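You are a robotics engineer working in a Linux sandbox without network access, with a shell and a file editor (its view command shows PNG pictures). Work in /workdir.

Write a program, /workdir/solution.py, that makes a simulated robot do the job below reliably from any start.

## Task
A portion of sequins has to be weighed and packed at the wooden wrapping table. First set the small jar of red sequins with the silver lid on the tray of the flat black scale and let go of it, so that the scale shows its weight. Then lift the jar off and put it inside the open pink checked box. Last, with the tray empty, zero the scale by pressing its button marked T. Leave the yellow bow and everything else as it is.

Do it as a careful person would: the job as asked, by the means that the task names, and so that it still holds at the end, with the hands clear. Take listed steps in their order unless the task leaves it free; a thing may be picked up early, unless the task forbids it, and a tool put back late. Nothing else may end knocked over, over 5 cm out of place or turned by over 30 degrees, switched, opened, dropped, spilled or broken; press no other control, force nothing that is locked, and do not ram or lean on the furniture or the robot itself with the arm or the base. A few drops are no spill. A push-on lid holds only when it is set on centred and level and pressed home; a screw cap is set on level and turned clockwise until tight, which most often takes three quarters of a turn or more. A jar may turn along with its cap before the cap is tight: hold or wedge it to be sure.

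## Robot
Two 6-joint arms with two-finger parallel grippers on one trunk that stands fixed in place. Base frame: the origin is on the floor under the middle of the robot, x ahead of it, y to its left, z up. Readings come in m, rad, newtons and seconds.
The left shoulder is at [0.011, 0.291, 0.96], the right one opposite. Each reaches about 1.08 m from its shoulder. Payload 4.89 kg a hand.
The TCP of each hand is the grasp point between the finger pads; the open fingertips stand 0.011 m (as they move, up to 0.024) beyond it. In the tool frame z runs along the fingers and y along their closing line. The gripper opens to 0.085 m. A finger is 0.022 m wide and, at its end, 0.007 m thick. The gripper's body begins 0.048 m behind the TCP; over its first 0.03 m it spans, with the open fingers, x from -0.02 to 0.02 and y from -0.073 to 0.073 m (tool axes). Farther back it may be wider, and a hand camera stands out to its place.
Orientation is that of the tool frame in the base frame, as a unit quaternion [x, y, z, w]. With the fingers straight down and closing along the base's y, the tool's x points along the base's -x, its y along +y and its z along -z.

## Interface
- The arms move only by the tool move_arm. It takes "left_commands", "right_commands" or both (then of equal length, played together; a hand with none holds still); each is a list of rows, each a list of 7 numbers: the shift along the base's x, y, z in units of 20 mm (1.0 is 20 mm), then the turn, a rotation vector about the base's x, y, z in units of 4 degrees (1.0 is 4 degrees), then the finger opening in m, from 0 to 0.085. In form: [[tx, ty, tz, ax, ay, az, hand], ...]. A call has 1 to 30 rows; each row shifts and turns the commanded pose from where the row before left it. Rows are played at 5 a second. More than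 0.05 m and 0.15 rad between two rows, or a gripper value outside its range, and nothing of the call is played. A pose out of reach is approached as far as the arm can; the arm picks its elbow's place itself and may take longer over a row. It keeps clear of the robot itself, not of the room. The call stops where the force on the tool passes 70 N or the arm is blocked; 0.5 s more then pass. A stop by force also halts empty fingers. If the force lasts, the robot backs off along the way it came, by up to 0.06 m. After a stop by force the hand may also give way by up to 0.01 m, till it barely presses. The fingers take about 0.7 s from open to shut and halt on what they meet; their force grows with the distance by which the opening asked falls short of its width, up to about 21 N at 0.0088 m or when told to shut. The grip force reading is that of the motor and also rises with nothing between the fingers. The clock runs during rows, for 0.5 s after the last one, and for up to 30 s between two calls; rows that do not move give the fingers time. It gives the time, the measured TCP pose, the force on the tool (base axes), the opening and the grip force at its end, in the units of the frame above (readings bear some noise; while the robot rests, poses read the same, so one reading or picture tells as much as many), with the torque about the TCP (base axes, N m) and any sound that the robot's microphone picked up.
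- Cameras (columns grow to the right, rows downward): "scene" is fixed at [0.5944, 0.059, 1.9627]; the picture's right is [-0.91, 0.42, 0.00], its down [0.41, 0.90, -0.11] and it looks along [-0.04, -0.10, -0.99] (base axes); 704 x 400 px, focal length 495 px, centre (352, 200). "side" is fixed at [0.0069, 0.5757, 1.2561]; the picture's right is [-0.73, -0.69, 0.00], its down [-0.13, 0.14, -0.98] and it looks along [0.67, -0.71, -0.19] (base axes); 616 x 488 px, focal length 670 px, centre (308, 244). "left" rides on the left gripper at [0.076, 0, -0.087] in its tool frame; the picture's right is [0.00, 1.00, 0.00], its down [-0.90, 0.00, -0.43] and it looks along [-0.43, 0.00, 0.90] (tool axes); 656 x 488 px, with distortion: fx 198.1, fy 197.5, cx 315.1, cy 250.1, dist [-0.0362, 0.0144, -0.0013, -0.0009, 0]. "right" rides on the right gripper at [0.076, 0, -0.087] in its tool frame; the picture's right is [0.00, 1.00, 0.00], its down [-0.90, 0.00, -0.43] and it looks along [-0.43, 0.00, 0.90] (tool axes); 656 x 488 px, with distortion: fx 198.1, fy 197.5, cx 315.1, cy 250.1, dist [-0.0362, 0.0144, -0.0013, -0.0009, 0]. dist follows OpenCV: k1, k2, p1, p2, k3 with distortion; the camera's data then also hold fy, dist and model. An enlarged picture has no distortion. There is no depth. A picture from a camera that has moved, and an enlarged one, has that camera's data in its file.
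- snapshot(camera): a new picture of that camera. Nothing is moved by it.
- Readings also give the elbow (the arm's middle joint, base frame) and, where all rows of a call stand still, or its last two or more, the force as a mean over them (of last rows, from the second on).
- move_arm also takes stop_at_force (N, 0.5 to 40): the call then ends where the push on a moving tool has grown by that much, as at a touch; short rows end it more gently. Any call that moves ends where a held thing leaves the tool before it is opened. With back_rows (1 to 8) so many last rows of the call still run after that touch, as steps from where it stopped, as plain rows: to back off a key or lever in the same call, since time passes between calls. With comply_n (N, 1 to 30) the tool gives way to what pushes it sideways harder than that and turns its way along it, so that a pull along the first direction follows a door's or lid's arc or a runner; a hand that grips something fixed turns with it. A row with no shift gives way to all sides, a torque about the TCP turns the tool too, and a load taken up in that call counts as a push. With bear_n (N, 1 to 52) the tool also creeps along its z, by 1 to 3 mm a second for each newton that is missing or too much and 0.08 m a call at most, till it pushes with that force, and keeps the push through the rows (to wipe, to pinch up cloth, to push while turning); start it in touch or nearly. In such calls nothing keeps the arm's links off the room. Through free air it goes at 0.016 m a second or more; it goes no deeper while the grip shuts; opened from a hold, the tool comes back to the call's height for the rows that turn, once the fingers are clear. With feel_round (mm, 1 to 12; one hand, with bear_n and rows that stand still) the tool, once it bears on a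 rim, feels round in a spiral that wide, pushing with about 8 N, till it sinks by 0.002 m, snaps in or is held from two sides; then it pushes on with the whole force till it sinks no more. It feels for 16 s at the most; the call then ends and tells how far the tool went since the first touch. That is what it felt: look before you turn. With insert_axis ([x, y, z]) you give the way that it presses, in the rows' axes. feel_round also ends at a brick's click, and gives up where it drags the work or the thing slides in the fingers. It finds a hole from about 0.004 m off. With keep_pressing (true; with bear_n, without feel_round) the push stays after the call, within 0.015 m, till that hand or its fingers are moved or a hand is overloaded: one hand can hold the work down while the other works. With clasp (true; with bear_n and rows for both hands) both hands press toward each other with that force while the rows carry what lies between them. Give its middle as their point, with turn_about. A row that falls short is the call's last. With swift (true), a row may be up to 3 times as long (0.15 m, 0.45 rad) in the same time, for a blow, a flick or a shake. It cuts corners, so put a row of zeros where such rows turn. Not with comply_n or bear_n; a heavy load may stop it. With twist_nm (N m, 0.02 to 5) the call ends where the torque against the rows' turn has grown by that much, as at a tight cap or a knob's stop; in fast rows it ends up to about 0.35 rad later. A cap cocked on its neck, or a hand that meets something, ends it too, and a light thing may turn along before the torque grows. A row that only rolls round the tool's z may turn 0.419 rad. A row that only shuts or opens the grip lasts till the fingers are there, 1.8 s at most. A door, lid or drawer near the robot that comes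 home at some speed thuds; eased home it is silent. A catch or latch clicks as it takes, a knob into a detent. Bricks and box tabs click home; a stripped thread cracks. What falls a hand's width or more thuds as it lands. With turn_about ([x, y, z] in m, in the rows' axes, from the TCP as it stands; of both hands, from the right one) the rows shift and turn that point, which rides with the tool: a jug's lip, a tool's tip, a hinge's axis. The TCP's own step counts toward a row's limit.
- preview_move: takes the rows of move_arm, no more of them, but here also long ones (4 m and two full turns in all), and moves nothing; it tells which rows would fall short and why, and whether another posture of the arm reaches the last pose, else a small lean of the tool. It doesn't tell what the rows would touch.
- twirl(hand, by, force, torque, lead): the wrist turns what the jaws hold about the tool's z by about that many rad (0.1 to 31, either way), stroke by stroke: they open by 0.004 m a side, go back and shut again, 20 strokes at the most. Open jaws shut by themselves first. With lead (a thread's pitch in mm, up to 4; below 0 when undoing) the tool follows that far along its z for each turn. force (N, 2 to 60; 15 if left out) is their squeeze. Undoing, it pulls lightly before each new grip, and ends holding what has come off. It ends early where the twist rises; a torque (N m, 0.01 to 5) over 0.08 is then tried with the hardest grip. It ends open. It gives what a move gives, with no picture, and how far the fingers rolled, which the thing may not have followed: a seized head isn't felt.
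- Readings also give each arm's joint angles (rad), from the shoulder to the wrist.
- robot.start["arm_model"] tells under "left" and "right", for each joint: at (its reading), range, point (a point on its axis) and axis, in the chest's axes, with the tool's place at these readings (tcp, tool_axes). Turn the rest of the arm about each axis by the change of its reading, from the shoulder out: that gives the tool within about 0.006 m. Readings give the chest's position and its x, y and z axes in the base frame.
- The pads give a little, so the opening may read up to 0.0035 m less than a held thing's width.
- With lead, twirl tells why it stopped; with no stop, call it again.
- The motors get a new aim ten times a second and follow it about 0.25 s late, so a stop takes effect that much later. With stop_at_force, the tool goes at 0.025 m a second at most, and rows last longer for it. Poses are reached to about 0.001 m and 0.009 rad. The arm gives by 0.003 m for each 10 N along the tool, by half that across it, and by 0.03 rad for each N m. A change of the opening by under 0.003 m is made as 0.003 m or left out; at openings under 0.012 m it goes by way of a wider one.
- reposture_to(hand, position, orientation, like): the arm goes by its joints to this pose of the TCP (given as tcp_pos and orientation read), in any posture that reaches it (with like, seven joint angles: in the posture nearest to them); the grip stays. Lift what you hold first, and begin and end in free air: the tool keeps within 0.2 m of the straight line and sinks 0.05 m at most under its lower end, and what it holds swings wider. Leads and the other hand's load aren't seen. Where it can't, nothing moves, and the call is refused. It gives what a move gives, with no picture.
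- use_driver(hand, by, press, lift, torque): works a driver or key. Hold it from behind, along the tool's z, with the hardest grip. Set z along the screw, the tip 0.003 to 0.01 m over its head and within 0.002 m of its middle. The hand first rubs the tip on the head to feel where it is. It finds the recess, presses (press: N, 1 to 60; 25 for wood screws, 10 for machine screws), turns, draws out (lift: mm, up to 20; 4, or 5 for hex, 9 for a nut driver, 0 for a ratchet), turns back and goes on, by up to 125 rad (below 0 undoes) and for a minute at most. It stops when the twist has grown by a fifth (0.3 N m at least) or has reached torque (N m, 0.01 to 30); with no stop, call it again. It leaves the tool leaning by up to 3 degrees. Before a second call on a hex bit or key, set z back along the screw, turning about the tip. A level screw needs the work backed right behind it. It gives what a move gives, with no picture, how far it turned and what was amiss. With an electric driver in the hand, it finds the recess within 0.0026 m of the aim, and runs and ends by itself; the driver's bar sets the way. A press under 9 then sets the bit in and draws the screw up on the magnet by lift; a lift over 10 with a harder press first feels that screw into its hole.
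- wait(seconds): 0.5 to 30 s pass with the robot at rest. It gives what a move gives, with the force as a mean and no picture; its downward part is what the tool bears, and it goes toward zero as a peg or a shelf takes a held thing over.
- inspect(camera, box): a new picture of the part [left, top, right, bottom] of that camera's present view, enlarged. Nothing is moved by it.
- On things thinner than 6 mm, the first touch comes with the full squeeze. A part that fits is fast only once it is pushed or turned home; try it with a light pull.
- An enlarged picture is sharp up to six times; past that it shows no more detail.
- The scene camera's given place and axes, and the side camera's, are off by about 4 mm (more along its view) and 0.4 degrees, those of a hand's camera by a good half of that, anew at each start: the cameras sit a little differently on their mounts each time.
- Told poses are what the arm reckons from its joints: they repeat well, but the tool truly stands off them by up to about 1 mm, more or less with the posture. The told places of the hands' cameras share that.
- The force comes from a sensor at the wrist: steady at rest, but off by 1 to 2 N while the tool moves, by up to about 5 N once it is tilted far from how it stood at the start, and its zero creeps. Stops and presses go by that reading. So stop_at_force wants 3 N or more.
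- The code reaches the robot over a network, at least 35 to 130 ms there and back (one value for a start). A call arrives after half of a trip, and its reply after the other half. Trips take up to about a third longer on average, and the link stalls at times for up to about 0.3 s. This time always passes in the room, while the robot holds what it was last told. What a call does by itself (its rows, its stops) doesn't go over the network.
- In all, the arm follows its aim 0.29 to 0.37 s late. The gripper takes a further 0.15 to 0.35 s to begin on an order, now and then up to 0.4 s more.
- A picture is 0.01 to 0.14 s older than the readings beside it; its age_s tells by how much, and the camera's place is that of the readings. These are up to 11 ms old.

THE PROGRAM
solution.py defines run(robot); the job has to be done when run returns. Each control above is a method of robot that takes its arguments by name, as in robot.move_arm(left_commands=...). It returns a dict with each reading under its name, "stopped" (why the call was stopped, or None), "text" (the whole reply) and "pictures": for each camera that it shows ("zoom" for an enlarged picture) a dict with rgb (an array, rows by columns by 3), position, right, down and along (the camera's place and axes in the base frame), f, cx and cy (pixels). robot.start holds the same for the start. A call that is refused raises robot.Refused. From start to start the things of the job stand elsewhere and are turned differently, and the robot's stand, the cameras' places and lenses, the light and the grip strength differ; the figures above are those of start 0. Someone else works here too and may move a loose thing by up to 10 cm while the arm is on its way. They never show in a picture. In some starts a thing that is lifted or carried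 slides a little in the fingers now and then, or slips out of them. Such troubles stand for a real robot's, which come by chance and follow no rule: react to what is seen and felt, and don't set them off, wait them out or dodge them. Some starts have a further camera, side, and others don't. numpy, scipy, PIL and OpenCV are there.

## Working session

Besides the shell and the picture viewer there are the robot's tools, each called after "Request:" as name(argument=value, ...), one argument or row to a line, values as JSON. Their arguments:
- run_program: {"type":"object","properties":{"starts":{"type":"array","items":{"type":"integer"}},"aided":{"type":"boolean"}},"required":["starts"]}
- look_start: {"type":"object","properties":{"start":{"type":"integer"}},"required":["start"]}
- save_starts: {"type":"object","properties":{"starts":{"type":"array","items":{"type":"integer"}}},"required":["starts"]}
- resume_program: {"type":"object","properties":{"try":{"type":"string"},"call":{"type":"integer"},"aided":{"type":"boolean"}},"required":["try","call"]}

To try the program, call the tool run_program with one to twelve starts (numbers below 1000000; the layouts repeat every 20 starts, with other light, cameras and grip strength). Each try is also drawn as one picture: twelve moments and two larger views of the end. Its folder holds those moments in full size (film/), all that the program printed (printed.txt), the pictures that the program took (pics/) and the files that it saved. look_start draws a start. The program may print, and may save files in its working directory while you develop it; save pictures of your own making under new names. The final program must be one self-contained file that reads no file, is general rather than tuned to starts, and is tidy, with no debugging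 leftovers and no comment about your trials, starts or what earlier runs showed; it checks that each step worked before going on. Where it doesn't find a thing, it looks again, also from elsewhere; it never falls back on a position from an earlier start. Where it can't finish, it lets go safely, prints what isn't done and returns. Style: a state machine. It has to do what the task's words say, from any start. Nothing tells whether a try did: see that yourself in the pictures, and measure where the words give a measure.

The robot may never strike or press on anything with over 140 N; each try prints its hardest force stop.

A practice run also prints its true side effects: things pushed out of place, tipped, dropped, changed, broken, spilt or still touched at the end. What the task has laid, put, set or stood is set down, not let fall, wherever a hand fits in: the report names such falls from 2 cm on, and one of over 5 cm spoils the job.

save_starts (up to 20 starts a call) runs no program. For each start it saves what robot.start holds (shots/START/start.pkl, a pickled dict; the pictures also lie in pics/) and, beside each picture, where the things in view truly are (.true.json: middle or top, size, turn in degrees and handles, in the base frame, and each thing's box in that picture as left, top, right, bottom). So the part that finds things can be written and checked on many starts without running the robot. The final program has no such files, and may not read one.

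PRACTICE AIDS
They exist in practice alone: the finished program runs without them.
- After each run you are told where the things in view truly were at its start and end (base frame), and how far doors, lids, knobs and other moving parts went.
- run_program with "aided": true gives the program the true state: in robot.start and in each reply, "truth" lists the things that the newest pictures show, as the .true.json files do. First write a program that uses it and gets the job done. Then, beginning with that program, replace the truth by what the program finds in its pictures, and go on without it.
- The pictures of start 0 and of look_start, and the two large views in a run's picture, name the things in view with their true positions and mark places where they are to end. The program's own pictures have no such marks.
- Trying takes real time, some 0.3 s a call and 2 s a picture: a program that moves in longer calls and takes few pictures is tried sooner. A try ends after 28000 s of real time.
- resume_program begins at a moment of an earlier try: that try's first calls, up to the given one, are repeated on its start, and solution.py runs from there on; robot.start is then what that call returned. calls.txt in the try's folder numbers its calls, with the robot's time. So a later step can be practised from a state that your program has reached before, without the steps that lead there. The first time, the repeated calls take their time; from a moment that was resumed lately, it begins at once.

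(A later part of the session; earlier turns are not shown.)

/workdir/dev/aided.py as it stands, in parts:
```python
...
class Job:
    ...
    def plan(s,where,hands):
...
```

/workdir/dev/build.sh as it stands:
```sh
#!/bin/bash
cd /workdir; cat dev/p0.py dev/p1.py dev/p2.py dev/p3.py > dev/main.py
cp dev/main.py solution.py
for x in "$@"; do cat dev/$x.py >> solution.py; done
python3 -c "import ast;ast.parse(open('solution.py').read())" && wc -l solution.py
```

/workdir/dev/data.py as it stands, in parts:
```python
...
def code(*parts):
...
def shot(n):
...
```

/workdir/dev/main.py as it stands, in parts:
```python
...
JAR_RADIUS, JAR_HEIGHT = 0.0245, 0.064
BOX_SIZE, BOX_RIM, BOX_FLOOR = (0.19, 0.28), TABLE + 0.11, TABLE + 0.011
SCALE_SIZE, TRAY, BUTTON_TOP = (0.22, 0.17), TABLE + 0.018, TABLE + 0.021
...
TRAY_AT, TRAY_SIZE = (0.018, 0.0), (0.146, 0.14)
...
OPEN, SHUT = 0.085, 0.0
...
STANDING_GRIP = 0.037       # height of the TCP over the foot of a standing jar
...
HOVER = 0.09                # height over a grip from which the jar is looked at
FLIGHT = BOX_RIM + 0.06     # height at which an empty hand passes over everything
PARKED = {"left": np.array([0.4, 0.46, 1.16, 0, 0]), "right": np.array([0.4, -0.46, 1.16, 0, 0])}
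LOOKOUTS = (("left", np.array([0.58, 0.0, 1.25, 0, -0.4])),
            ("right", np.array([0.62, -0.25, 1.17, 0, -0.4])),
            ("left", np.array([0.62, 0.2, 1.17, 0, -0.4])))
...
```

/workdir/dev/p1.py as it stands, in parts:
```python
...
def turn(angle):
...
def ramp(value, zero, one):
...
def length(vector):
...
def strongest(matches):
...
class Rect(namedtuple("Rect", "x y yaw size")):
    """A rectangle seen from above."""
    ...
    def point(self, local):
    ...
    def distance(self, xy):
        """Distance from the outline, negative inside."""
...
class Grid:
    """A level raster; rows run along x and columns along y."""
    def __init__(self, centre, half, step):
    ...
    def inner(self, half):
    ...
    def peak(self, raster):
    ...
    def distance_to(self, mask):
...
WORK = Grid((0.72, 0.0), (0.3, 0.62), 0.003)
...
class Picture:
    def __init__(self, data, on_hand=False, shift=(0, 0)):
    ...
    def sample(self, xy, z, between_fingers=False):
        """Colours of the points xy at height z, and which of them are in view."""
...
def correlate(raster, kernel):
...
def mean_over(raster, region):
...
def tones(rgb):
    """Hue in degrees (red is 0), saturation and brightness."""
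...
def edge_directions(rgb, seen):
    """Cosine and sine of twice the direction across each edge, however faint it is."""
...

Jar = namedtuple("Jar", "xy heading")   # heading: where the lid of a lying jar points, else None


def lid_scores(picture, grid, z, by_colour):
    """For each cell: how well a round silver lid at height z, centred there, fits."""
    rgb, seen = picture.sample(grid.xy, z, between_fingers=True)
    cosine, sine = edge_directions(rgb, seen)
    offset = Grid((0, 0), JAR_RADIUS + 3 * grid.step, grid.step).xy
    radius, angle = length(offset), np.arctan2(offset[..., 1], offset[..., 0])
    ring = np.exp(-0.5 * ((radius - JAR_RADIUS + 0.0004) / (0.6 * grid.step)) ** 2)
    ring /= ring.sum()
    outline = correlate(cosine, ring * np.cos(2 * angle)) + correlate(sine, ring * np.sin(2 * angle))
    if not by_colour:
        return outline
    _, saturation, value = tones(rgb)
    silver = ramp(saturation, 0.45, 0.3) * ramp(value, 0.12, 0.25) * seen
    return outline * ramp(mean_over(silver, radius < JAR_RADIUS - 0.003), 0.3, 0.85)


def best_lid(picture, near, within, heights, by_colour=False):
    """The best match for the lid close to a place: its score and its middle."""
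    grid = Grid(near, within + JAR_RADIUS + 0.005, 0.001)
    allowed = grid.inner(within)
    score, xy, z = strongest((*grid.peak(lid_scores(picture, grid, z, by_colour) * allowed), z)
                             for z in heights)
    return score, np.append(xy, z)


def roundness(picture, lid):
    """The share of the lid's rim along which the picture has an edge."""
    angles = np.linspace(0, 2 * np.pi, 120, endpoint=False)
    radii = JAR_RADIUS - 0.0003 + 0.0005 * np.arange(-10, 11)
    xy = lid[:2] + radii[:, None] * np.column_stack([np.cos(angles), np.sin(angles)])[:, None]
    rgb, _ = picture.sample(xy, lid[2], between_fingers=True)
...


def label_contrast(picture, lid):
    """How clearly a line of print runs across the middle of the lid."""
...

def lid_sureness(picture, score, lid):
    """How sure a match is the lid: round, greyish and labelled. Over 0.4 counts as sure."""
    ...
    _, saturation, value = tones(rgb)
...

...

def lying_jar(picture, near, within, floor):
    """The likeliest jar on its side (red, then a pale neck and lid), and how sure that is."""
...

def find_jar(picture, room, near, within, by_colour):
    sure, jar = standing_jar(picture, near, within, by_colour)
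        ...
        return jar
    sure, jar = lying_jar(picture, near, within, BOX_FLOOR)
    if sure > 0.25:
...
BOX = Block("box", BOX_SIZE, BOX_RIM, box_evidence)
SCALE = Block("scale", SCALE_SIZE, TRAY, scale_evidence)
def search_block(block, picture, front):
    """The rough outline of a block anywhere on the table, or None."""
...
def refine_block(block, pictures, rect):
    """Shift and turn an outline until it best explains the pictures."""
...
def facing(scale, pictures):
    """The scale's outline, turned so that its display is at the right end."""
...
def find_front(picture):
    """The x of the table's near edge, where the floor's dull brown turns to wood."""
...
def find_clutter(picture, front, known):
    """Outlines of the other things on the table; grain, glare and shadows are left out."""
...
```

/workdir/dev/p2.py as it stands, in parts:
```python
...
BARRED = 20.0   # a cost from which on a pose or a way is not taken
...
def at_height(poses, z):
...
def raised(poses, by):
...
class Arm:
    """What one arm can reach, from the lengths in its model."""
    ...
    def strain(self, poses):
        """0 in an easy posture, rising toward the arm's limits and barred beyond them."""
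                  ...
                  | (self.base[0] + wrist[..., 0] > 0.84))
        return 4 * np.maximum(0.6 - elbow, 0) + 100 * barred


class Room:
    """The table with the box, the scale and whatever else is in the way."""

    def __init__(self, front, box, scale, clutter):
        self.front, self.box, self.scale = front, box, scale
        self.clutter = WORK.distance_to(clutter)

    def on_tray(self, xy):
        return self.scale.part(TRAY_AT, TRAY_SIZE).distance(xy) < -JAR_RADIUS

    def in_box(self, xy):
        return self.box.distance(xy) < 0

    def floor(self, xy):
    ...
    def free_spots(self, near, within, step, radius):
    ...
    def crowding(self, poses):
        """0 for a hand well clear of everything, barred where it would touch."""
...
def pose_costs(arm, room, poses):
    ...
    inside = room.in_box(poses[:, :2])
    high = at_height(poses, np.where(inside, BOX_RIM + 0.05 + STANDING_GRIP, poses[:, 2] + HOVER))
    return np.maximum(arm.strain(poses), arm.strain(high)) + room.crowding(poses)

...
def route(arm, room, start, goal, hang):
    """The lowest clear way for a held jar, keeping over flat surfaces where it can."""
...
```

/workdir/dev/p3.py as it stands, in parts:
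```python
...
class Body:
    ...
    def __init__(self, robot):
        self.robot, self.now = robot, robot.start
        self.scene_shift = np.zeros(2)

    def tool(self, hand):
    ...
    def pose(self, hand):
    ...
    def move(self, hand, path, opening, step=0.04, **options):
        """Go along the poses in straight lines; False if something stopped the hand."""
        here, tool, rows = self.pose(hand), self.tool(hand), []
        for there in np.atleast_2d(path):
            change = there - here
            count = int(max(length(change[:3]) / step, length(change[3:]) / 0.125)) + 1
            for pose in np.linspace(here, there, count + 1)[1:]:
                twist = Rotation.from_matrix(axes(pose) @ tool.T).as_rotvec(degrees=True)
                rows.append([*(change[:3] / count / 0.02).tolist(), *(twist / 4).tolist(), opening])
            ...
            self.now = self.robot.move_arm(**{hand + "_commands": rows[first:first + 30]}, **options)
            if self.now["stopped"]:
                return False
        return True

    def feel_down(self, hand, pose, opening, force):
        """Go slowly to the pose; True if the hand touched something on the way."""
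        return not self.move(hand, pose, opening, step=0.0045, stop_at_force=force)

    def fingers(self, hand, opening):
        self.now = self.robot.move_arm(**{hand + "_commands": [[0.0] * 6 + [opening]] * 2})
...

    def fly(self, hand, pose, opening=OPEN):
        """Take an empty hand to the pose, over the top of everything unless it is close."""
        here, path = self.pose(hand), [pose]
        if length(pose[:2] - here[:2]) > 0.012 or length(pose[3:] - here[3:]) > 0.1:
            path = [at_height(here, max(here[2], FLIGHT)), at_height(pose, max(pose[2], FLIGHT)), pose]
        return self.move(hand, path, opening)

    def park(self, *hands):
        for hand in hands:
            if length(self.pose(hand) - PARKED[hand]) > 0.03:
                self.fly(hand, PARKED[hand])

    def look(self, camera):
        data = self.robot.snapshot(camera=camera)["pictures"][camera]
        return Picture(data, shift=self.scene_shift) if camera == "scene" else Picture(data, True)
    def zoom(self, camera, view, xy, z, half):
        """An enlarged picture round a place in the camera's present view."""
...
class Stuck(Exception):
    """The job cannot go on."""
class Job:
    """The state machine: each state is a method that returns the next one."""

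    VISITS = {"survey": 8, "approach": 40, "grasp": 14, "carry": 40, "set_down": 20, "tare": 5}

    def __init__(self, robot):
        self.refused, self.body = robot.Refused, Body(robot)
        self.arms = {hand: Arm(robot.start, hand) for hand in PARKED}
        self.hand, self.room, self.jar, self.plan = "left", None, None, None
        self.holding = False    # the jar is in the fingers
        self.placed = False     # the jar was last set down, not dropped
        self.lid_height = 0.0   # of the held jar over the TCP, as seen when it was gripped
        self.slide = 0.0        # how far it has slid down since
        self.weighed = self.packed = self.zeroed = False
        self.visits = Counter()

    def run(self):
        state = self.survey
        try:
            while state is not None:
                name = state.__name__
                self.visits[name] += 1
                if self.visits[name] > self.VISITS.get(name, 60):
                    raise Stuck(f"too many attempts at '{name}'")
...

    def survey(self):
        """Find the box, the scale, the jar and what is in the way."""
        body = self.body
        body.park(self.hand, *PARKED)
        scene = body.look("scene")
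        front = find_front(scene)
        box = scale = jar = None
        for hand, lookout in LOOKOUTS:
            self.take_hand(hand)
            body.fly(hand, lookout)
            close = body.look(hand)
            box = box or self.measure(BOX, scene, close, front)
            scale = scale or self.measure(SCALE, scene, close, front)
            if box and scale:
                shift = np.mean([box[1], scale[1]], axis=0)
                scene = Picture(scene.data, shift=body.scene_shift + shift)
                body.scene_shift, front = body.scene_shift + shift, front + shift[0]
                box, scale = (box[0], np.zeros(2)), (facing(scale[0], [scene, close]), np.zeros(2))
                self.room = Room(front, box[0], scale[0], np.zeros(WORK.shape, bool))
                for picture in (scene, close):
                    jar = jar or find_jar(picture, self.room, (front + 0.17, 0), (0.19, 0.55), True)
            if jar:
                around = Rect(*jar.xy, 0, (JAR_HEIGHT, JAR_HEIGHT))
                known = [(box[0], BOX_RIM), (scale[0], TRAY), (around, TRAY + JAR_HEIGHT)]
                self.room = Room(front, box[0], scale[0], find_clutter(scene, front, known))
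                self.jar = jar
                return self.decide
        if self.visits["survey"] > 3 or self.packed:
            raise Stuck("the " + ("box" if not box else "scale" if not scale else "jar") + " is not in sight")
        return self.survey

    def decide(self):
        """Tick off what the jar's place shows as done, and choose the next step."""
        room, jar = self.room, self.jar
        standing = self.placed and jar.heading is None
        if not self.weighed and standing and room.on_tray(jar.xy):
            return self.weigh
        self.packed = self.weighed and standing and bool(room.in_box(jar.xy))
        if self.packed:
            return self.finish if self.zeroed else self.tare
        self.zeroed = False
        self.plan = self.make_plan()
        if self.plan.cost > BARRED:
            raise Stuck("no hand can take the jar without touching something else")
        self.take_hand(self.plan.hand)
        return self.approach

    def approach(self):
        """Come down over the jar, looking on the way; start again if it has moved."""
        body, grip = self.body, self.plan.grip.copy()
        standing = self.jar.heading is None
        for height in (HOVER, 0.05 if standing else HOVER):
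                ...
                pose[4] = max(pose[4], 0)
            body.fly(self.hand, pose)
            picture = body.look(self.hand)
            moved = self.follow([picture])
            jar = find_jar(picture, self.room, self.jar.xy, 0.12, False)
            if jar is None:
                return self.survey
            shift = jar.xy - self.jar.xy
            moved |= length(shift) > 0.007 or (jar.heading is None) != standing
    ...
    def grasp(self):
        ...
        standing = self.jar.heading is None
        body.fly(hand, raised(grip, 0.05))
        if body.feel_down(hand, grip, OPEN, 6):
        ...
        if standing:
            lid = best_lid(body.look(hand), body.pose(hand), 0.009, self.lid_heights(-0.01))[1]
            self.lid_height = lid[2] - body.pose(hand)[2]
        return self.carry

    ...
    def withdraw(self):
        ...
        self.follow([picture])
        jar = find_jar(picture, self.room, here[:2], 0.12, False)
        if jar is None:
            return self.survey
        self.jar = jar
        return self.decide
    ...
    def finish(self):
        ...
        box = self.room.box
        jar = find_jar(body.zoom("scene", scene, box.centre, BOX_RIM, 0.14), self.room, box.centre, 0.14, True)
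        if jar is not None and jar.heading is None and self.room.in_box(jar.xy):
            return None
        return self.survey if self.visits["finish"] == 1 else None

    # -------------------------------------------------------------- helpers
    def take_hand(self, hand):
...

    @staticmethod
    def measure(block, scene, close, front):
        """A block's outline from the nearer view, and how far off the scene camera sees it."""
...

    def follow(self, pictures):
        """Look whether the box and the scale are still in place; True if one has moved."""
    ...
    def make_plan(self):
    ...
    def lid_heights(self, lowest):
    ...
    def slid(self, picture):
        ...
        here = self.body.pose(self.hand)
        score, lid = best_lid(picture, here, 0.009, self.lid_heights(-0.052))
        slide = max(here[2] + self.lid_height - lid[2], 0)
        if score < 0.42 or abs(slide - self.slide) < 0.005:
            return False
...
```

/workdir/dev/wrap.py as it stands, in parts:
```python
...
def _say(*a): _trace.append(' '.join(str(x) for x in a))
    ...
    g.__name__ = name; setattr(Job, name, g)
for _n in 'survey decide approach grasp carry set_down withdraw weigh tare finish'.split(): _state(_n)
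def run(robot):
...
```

View /workdir/dev/m1.png

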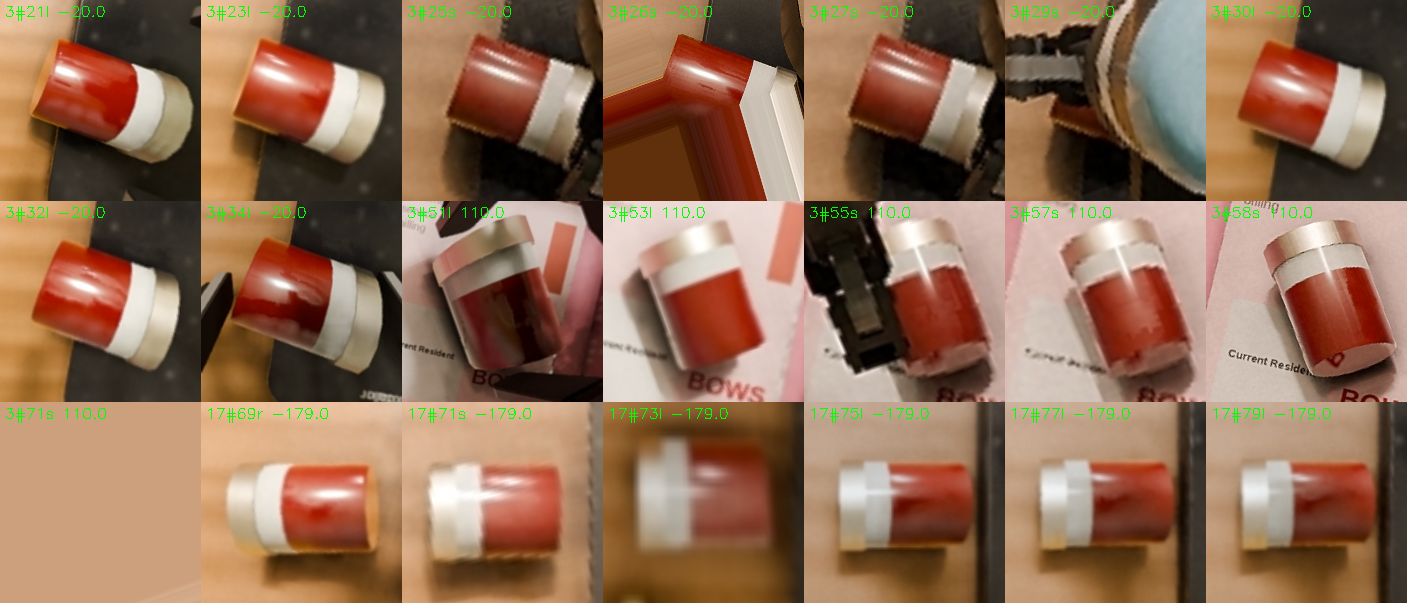

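```bash
cd /workdir; cp -r dev dev_bak1 2>/dev/null; rm -f dev_bak1/*.pkl; python3 - <<'E'
def edit(path, pairs):
    s=open(path).read()
    for a,b in pairs:
        if isinstance(a,tuple):
            i=s.index(a[0]); j=s.index(a[1],i); s=s[:i]+b+s[j:]
        else:
            assert s.count(a)==1,(a,s.count(a)); s=s.replace(a,b)
    open(path,'w').write(s)
open('dev/ed.py','w').write('''def edit(path, pairs):
    s=open(path).read()
    for a,b in pairs:
        if isinstance(a,tuple):
            i=s.index(a[0]); j=s.index(a[1],i); s=s[:i]+b+s[j:]
        else:
            assert s.count(a)==1,(a,s.count(a)); s=s.replace(a,b)
    open(path,'w').write(s)
''')
edit('dev/p1.py',[
(('def best_lid(','def roundness('),''),
(('def lid_sureness(','def lying_jar('),'''def lid_sureness(picture, outline, lid):
    """How sure it is that a match is the lid, which is round, greyish and labelled."""
    rgb, _ = picture.sample(Grid(lid, 0.014, 0.002).xy, lid[2], between_fingers=True)
    _, saturation, value = tones(rgb)
    grey = ramp(np.median(saturation), 0.55, 0.45) * ramp(np.median(value), 0.15, 0.25)
    label = ramp(label_contrast(picture, lid), 1.5, 4)
    return (outline * roundness(picture, lid) + 0.22 * label) * (0.6 + 0.4 * grey)


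def best_lid(picture, near, within, heights):
    """The best match for the lid close to a place: how sure it is, and its middle."""
    grid = Grid(near, within + JAR_RADIUS + 0.005, 0.001)
    allowed, matches = grid.inner(within), []
    for z in heights:
        outline, xy = grid.peak(lid_scores(picture, grid, z) * allowed)
        lid = np.append(xy, z)
        matches.append((lid_sureness(picture, outline, lid), lid))
    return strongest(matches)


def standing_jar(picture, near, within):
    """The likeliest standing jar round a place, and how sure that is."""
    grid = Grid(near, np.add(within, JAR_RADIUS + 0.005), 0.002)
    spread = np.linspace(-1, 1, 7) if picture.on_hand else np.zeros(1)
    matches = []
    for z in BOX_FLOOR + JAR_HEIGHT + 0.012 * spread[::3]:
        outlines = lid_scores(picture, grid, z) * grid.inner(within)
        for scores in (outlines, outlines * silver_share(picture, grid, z)):
            for _ in range(2 if picture.on_hand else 5):
                xy = grid.peak(scores)[1]
                scores[length(grid.xy - xy) < 0.02] = 0
                sure, lid = best_lid(picture, xy, 0.008, z + 0.009 * spread)
                matches.append((sure, Jar(lid[:2], None)))
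    return strongest(matches)


'''),
(('def lid_scores(','def roundness('),'''def lid_scores(picture, grid, z):
    """For each cell: how well the lid's outline, centred there at height z, fits."""
    cosine, sine = edge_directions(*picture.sample(grid.xy, z, between_fingers=True))
    offset = Grid((0, 0), JAR_RADIUS + 3 * grid.step, grid.step).xy
    angle = 2 * np.arctan2(offset[..., 1], offset[..., 0])
    ring = np.exp(-0.5 * ((length(offset) - JAR_RADIUS + 0.0004) / (0.6 * grid.step)) ** 2)
    ring /= ring.sum()
    return correlate(cosine, ring * np.cos(angle)) + correlate(sine, ring * np.sin(angle))


def silver_share(picture, grid, z):
    """For each cell: how far a lid centred there would have the right colour."""
    rgb, seen = picture.sample(grid.xy, z, between_fingers=True)
    _, saturation, value = tones(rgb)
    silver = ramp(saturation, 0.45, 0.3) * ramp(value, 0.12, 0.25) * seen
    disc = length(Grid((0, 0), JAR_RADIUS, grid.step).xy) < JAR_RADIUS - 0.003
    return ramp(mean_over(silver, disc), 0.3, 0.85)


'''),
(('def find_jar(','    sure, jar = lying_jar'),'''def find_jar(picture, room, near, within):
    sure, jar = standing_jar(picture, near, within)
    if sure > SURE:
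        return jar
'''),
('''Jar = namedtuple("Jar", "xy heading")   # heading: where the lid of a lying jar points, else None
''','''Jar = namedtuple("Jar", "xy heading")   # heading: where the lid of a lying jar points, else None
SURE = 0.4                              # a match that is surer than this counts
'''),
])
edit('dev/p2.py',[
('''        return 4 * np.maximum(0.6 - elbow, 0) + 100 * barred
''','''        return 4 * np.maximum(0.6 - elbow, 0) + 100 * barred

    def drawn_in(self, pose, reach):
        """The pose, moved toward the shoulder until it is within that reach."""
        arm = pose[:2] - self.base[:2]
        return np.array([*(self.base[:2] + arm * min(reach / length(arm), 1)), *pose[2:]])

    def flight(self, here, there):
        """A way over the top of everything, drawn in as far as the hand needs to turn."""
        up, over = (at_height(pose, max(pose[2], FLIGHT)) for pose in (here, there))
        for reach in (1.2, 0.75, 0.68, 0.6):
            turning = [self.drawn_in(pose, reach) for pose in (up, over)]
            if self.strain(np.linspace(*turning, 40)).max() < BARRED:
                break
        return [up, *turning, over, there]
'''),
('''    def __init__(self, front, box, scale, clutter):
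        self.front, self.box, self.scale = front, box, scale
        self.clutter = WORK.distance_to(clutter)
''','''    def __init__(self, front, box, scale):
        self.front, self.box, self.scale = front, box, scale
        self.clutter = np.ones(WORK.shape)   # distance to the nearest other thing

    def note_clutter(self, picture, jar):
        known = ((self.box, BOX_RIM), (self.scale, TRAY),
                 (Rect(*jar.xy, 0, (JAR_HEIGHT, JAR_HEIGHT)), TRAY + JAR_HEIGHT))
        self.clutter = WORK.distance_to(find_clutter(picture, self.front, known))
'''),
('''    high = at_height(poses, np.where(inside, BOX_RIM + 0.05 + STANDING_GRIP, poses[:, 2] + HOVER))
''','''    high = at_height(poses, np.where(inside, BOX_RIM + 0.05 + STANDING_GRIP, FLIGHT))
'''),
])
edit('dev/p3.py',[
('''        self.robot, self.now = robot, robot.start
''','''        self.robot, self.now = robot, robot.start
        self.arms = {hand: Arm(robot.start, hand) for hand in PARKED}
'''),
('''; False if something stopped the hand."""''','''; False if the hand did not get there."""'''),
('''            change = there - here
''','''            change = there - here
            if rows and not change.any():
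                continue
'''),
('''            if self.now["stopped"]:
                return False''','''            if self.now["stopped"] or "out of reach" in self.now["text"]:
                return False'''),
(('    def feel_down(','    def fingers('),'''    def feel_down(self, hand, pose, opening, force):
        """Go slowly to the pose, stopping at a touch; False if the hand did not get there."""
        return self.move(hand, pose, opening, step=0.0045, stop_at_force=force)

'''),
(('    def fly(','    def park('),'''    def fly(self, hand, pose, opening=OPEN):
        """Take an empty hand to the pose, over the top of everything unless it is close."""
        here = self.pose(hand)
        if length(pose[:2] - here[:2]) < 0.012 and length(pose[3:] - here[3:]) < 0.1:
            return self.move(hand, pose, opening)
        if self.move(hand, self.arms[hand].flight(here, pose), opening):
            return True
        here = self.pose(hand)
        if self.now["stopped"] or here[2] < BOX_RIM + 0.015:
            return False
        nearer = self.arms[hand].drawn_in(here, 0.6)
        return self.move(hand, self.arms[hand].flight(nearer, pose), opening)

'''),
('''    VISITS = {"survey": 8, "approach": 40, "grasp": 14, "carry": 40, "set_down": 20, "tare": 5}
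''','''    VISITS = {"survey": 6, "search": 12, "approach": 50, "grasp": 20, "carry": 60, "tare": 6}
'''),
('''        self.arms = {hand: Arm(robot.start, hand) for hand in PARKED}
        self.hand,''','''        self.arms = self.body.arms
        self.hand,'''),
('self.VISITS.get(name, 60)','self.VISITS.get(name, 100)'),
(('    def survey(self):','    def decide('),'''    def survey(self):
        """Find the box and the scale, and how far off the scene camera sees them."""
        body = self.body
        body.park(*PARKED)
        close = self.look_out(*LOOKOUTS[(self.visits["survey"] - 1) % len(LOOKOUTS)])
        body.park(self.hand)
        scene = body.look("scene")
        front, outlines, errors = find_front(scene), [], []
        for block in (BOX, SCALE):
            rough = search_block(block, scene, front) or search_block(block, close, front)
            if rough is None:
                return self.survey
            far = refine_block(block, [scene], rough)
            outlines.append(refine_block(block, [close], far))
            errors.append(outlines[-1].centre - far.centre)
        body.scene_shift = np.mean([error * (length(error) < 0.03) for error in errors], axis=0)
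        views = [Picture(scene.data, shift=body.scene_shift), close]
        self.room = Room(front + body.scene_shift[0], outlines[0], facing(outlines[1], views))
        return self.search

    def search(self):
        """Look over the whole table for the jar: from above, then from each lookout."""
        body, room = self.body, self.room
        body.park(self.hand, *PARKED)
        scene = body.look("scene")
        self.follow([scene])
        table = (room.front + 0.17, 0), (0.19, 0.55)
        jar = find_jar(scene, room, *table)
        for hand, lookout in LOOKOUTS:
            jar = jar or find_jar(self.look_out(hand, lookout), room, *table)
        if jar is None:
            self.misses += 1
            if self.misses > 2:
                self.packed = False
                raise Stuck("the jar is not in sight")
            return self.search
        self.jar = jar
        room.note_clutter(scene, jar)
        return self.decide

'''),
('''        self.visits = Counter()
''','''        self.visits, self.misses = Counter(), 0
'''),
('''        self.zeroed = False
        self.plan = self.make_plan()
        if self.plan.cost > BARRED:
            raise Stuck("no hand can take the jar without touching something else")
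        self.take_hand(self.plan.hand)
        return self.approach
''','''        self.plan = self.make_plan()
        if self.plan.cost < BARRED:
            self.zeroed = False
            self.take_hand(self.plan.hand)
            return self.approach
        if self.weighed and room.in_box(jar.xy) and not self.zeroed:
            print("The jar fell into the box and cannot be taken up again.")
            return self.tare
        raise Stuck("no hand can take the jar without touching something else")
'''),
('''            body.fly(self.hand, pose)
            picture = body.look(self.hand)
            moved = self.follow([picture])
            jar = find_jar(picture, self.room, self.jar.xy, 0.12, False)
            if jar is None:
                return self.survey
''','''            if not body.fly(self.hand, pose):
                return self.search
            picture = body.look(self.hand)
            moved = self.follow([picture])
            jar = find_jar(picture, self.room, self.jar.xy, 0.12)
            if jar is None:
                return self.search
'''),
(('        body.fly(hand, raised(grip, 0.05))','        self.placed = False\n        body.fingers'),'''        if not (body.fly(hand, raised(grip, 0.05)) and body.feel_down(hand, grip, OPEN, 6)):
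            return self.withdraw
        if standing:
            sure, lid = best_lid(body.look(hand), grip, 0.03, self.lid_heights(-0.01))
            if sure < SURE or length(lid[:2] - grip[:2]) > 0.01:
                return self.withdraw
'''),
('''            lid = best_lid(body.look(hand), body.pose(hand), 0.009, self.lid_heights(-0.01))[1]
            self.lid_height = lid[2] - body.pose(hand)[2]
''','''            held = best_lid(body.look(hand), grip, 0.009, self.lid_heights(-0.01))[1]
            self.lid_height = max(lid[2], held[2]) - body.pose(hand)[2]
'''),
('''        jar = find_jar(picture, self.room, here[:2], 0.12, False)
        if jar is None:
            return self.survey
''','''        jar = find_jar(picture, self.room, here[:2], 0.12)
        if jar is None:
            return self.search
'''),
('''        jar = find_jar(body.zoom("scene", scene, box.centre, BOX_RIM, 0.14), self.room, box.centre, 0.14, True)
        if jar is not None and jar.heading is None and self.room.in_box(jar.xy):
            return None
        return self.survey if self.visits["finish"] == 1 else None
''','''        close = body.zoom("scene", scene, box.centre, BOX_RIM, 0.14)
        jar = find_jar(close, self.room, box.centre, 0.14)
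        if jar is not None and jar.heading is None and self.room.in_box(jar.xy):
            return None
        return self.search if self.visits["finish"] == 1 else None
'''),
(('    @staticmethod\n    def measure(','    def follow('),'''    def look_out(self, hand, lookout):
        self.take_hand(hand)
        self.body.fly(hand, lookout)
        return self.body.look(hand)

'''),
('''        score, lid = best_lid(picture, here, 0.009, self.lid_heights(-0.052))''','''        sure, lid = best_lid(picture, here, 0.009, self.lid_heights(-0.052))'''),
('''        if score < 0.42 or abs''','''        if sure < SURE or abs'''),
])
s=open('dev/wrap.py').read().replace("'survey decide","'survey search decide"); open('dev/wrap.py','w').write(s)
E
cat dev/t_plan.py | head -50
```

```text
from data import *
g=code('p0','p1','p2','p3'); globals().update(g)
import time
np.set_printoptions(precision=3,suppress=True,linewidth=200)
ims=[]
for n in range(20):
    s,T=shot(n); P=Picture(s['pictures']['scene'])
    jar=find_jar(P,None,(0.7,0),(0.19,0.55),True); e=np.array(T['sequin jar']['centre'][:2])-jar.xy
    P=Picture(P.data,shift=e); jar=Jar(jar.xy+e,None); f=find_front(P)
    box=refine_block(BOX,[P],search_block(BOX,P,f)); sc=facing(refine_block(SCALE,[P],search_block(SCALE,P,f)),[P])
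    cl=find_clutter(P,f,[(box,BOX_RIM),(sc,TRAY),(Rect(*jar.xy,0,(JAR_HEIGHT,)*2),TRAY+JAR_HEIGHT)])
    class R: start=s; Refused=Exception
    J=Job(R); J.room=Room(f,box,sc,cl); J.jar=jar
    im=np.uint8(P.sample(WORK.xy,TABLE)[0]); im[cl]=(0,0,255); im=cv2.resize(im,None,fx=1.25,fy=1.25)
    out=''
    for w in (False,True):
        J.weighed=w; t=time.time(); p=J.make_plan(); J.hand=p.hand
        way=route(J.arms[p.hand],J.room,p.grip,p.goal,STANDING_GRIP); L=list(legs(J.room,way,STANDING_GRIP))
        out+=' | %s c%.1f t%.0f y%.0f>%.0f zmax %.3f legs %d st %.1f'%(p.hand[0],p.cost,np.degrees(p.grip[4]),np.degrees(p.grip[3]),np.degrees(p.goal[3]),way[:,2].max(),len(L),J.arms[p.hand].strain(way).max())
        for q in way:
            c=((q[:2]-WORK.origin)/WORK.step*1.25)[::-1].astype(int); k=int(np.clip((q[2]-0.92)/0.16*255,0,255)); cv2.circle(im,tuple(map(int,c)),2,(k,255-k,0),-1)
        for l in L:
            c=((l[-1][:2]-WORK.origin)/WORK.step*1.25)[::-1].astype(int); cv2.circle(im,tuple(map(int,c)),4,(255,255,255),1)
        J.jar=Jar(p.goal[:2],None)
    print(n,out,'%.2fs'%(time.time()-t)); cv2.putText(im,str(n),(4,20),0,0.7,(0,255,0),2); ims.append(im)
cv2.imwrite('dev/m1.png',np.vstack([np.hstack(ims[i:i+4]) for i in range(0,20,4)])[:,:,::-1])
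```

```bash
cd /workdir; python3 - <<'E'
import sys; sys.path.insert(0,'dev')
from ed import edit
edit('dev/p3.py',[
(('        if standing:\n            sure, lid = best_lid(body.look(hand), grip, 0.03','        self.placed = False\n        body.fingers'),'''        sightings = [best_lid(body.look(hand), grip, 0.035, self.lid_heights(-0.01))] * standing
        if any(sure > SURE and length(lid[:2] - grip[:2]) > 0.01 for sure, lid in sightings):
            return self.withdraw
'''),
('''            held = best_lid(body.look(hand), grip, 0.009, self.lid_heights(-0.01))[1]
            self.lid_height = max(lid[2], held[2]) - body.pose(hand)[2]
''','''            sightings.append(best_lid(body.look(hand), grip, 0.009, self.lid_heights(-0.01)))
            tops = [lid[2] - body.pose(hand)[2] for sure, lid in sightings if sure > SURE]
            self.lid_height = max(tops, default=JAR_HEIGHT - STANDING_GRIP)
'''),
])
edit('dev/p3.py',[('''        sightings = [best_lid(body.look(hand), grip, 0.035, self.lid_heights(-0.01))] * standing
''','''        sightings = [best_lid(body.look(hand), grip, 0.035, self.lid_heights(-0.01))] if standing else []
''')])
E
cat > dev/t_mc.py <<'E'
import sys; sys.path.insert(0,'/workdir/dev')
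from data import *
g=code('p0','p1','p2','p3'); globals().update(g)
import time,os
np.set_printoptions(precision=3,suppress=True,linewidth=200)
rng=np.random.default_rng(1)
def job(n):
    s,T=shot(n); P=Picture(s['pictures']['scene'])
    jar=standing_jar(P,(0.7,0),(0.19,0.55))[1]; e=np.array(T['sequin jar']['centre'][:2])-jar.xy
    P=Picture(P.data,shift=e); jar=Jar(jar.xy+e,None); f=find_front(P)
    box=refine_block(BOX,[P],search_block(BOX,P,f)); sc=facing(refine_block(SCALE,[P],search_block(SCALE,P,f)),[P])
    class R: start=s; Refused=Exception
    J=Job(R); J.room=Room(f,box,sc); J.room.note_clutter(P,jar); J.jar=jar
    return J
def dense(path): return np.vstack([np.linspace(a,b,20) for a,b in zip(path,path[1:])])
if __name__=='__main__':
  tot=bad=0
  for n in range(20):
    J=job(n); home=J.jar.xy; room=J.room; prev={}
    for k in range(14):
        a=rng.uniform(0,7); xy=home+0.1*np.sqrt(rng.uniform(0.1,1))*np.array([np.cos(a),np.sin(a)])*(k>0)
        if k and (room.box.distance(xy)<0.028 or abs(room.scale.distance(xy))<0.026 or WORK.value(room.clutter,xy)<0.026 or xy[0]<room.front+0.025): continue
        J.weighed=False; J.jar=Jar(xy,None); p=J.make_plan(); tot+=1; arm=J.arms[p.hand]
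        way=route(arm,room,p.grip,p.goal,STANDING_GRIP); st=arm.strain(way).max()
        fl=max(arm.strain(dense(arm.flight(a,b))).max() for a,b in ((PARKED[p.hand],raised(p.grip,.09)),(raised(p.grip,.09),PARKED[p.hand]),(prev.get(p.hand,PARKED[p.hand]),raised(p.grip,.09))))
        prev[p.hand]=raised(p.grip,.09)
        if p.cost>8 or st>BARRED or fl>BARRED: bad+=1; print(n,xy,p.hand,'cost %.1f route %.1f flight %.1f'%(p.cost,st,fl),'box %.3f clut %.3f'%(room.box.distance(xy),WORK.value(room.clutter,xy)),np.degrees(p.grip[3:]))
    J.weighed=True; J.jar=Jar(room.scale.point(TRAY_AT),None); p=J.make_plan(); arm=J.arms[p.hand]
    st=arm.strain(route(arm,room,p.grip,p.goal,STANDING_GRIP)).max()
    if p.cost>3 or st>1: print(n,'pack',p.cost,st)
  print(tot,bad)
E
time python3 dev/t_mc.py
```

```text
175 0
real	0m35.035s
user	0m34.464s
sys	0m0.623s
```

```bash
cd /workdir; cat > dev/tip.py <<'E'


# ---- development test: tip the jar over on purpose, to practise the recovery ----
_KIND = 'auto'
_carry0 = Job.carry
def _tipping_carry(self):
    body, hand, room = self.body, self.hand, self.room
    rng = self.__dict__.setdefault('_rng', np.random.default_rng(int(abs(body.robot.start['left_tcp_pos'][0]) * 1e4 + abs(body.robot.start['right_tcp_pos'][1]) * 1e5)))
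    done = self.__dict__.setdefault('_tipped', set())
    if self.weighed in done or self.jar.heading is not None:
        return _carry0(self)
    done.add(self.weighed)
    arm, here = self.arms[hand], body.pose(hand)
    for _ in range(300):
        if self.weighed:
            xy = room.box.point(rng.uniform(-1, 1, 2) * (0.065, 0.11)); z = BOX_RIM + 0.075
        else:
            spots = room.free_spots((0.7, 0.08), (0.1, 0.2), 0.01, 0.05); spots = spots[~room.in_box(spots)]
            xy = spots[rng.integers(len(spots))]; z = float(room.floor(xy)) + 0.06
        pose = np.array([*xy, z, here[3] + rng.uniform(-2.5, 2.5), rng.choice([0.85, 1.0, -0.6]) if here[4] < 0.3 else rng.choice([-0.45, -0.6])])
        path = [at_height(here, 1.08), at_height(pose, 1.08), pose]
        dense = np.vstack([np.linspace(a, b, 20) for a, b in zip(path, path[1:])])
        if arm.strain(dense).max() < 2 and room.crowding(pose[None])[0] < 1 and abs(pose[4] - here[4]) > 0.7:
            break
    else:
        return _carry0(self)
    _say('   TIP at', pose)
    body.move(hand, path, SHUT, step=0.03)
    body.fingers(hand, OPEN)
    body.move(hand, at_height(pose, 1.07), OPEN)
    body.move(hand, np.array([*pose[:2], 1.07, pose[3], 0.1]), OPEN)
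    self.placed = self.holding = False
    body.look(hand)
    body.fly(hand, np.array([*pose[:2], 1.03 + 0.02 * self.weighed, pose[3] * 0.3, 0.0]))
    return self.withdraw
_tipping_carry.__name__ = 'carry'
Job.carry = _tipping_carry
E
python3 - <<'E'
import sys; sys.path.insert(0,'/workdir/dev')
from t_mc import *
J=job(13); arm=J.arms['left']
for y in np.arange(-3,2.2,0.4): print(round(y,1),arm.strain(np.array([0.79,-0.043,1.05,y,0.209])).round(1),end=' | ')
print(np.array(arm.flight(np.array([0.79,-0.042,1.007,-2.793,0.209]),np.array([0.815,-0.066,1.007,2.094,0.209]))))
E
dev/build.sh wrap tip
```

```text
-3.0 0.0 | -2.6 0.7 | -2.2 102.4 | -1.8 102.4 | -1.4 102.4 | -1.0 102.4 | -0.6 102.4 | -0.2 102.4 | 0.2 102.4 | 0.6 102.4 | 1.0 102.4 | 1.4 0.9 | 1.8 0.2 | [[ 0.79  -0.042  1.05  -2.793  0.209]
 [ 0.694  0.019  1.05  -2.793  0.209]
 [ 0.691  0.014  1.05   2.094  0.209]
 [ 0.815 -0.066  1.05   2.094  0.209]
 [ 0.815 -0.066  1.007  2.094  0.209]]
1250 solution.py
```

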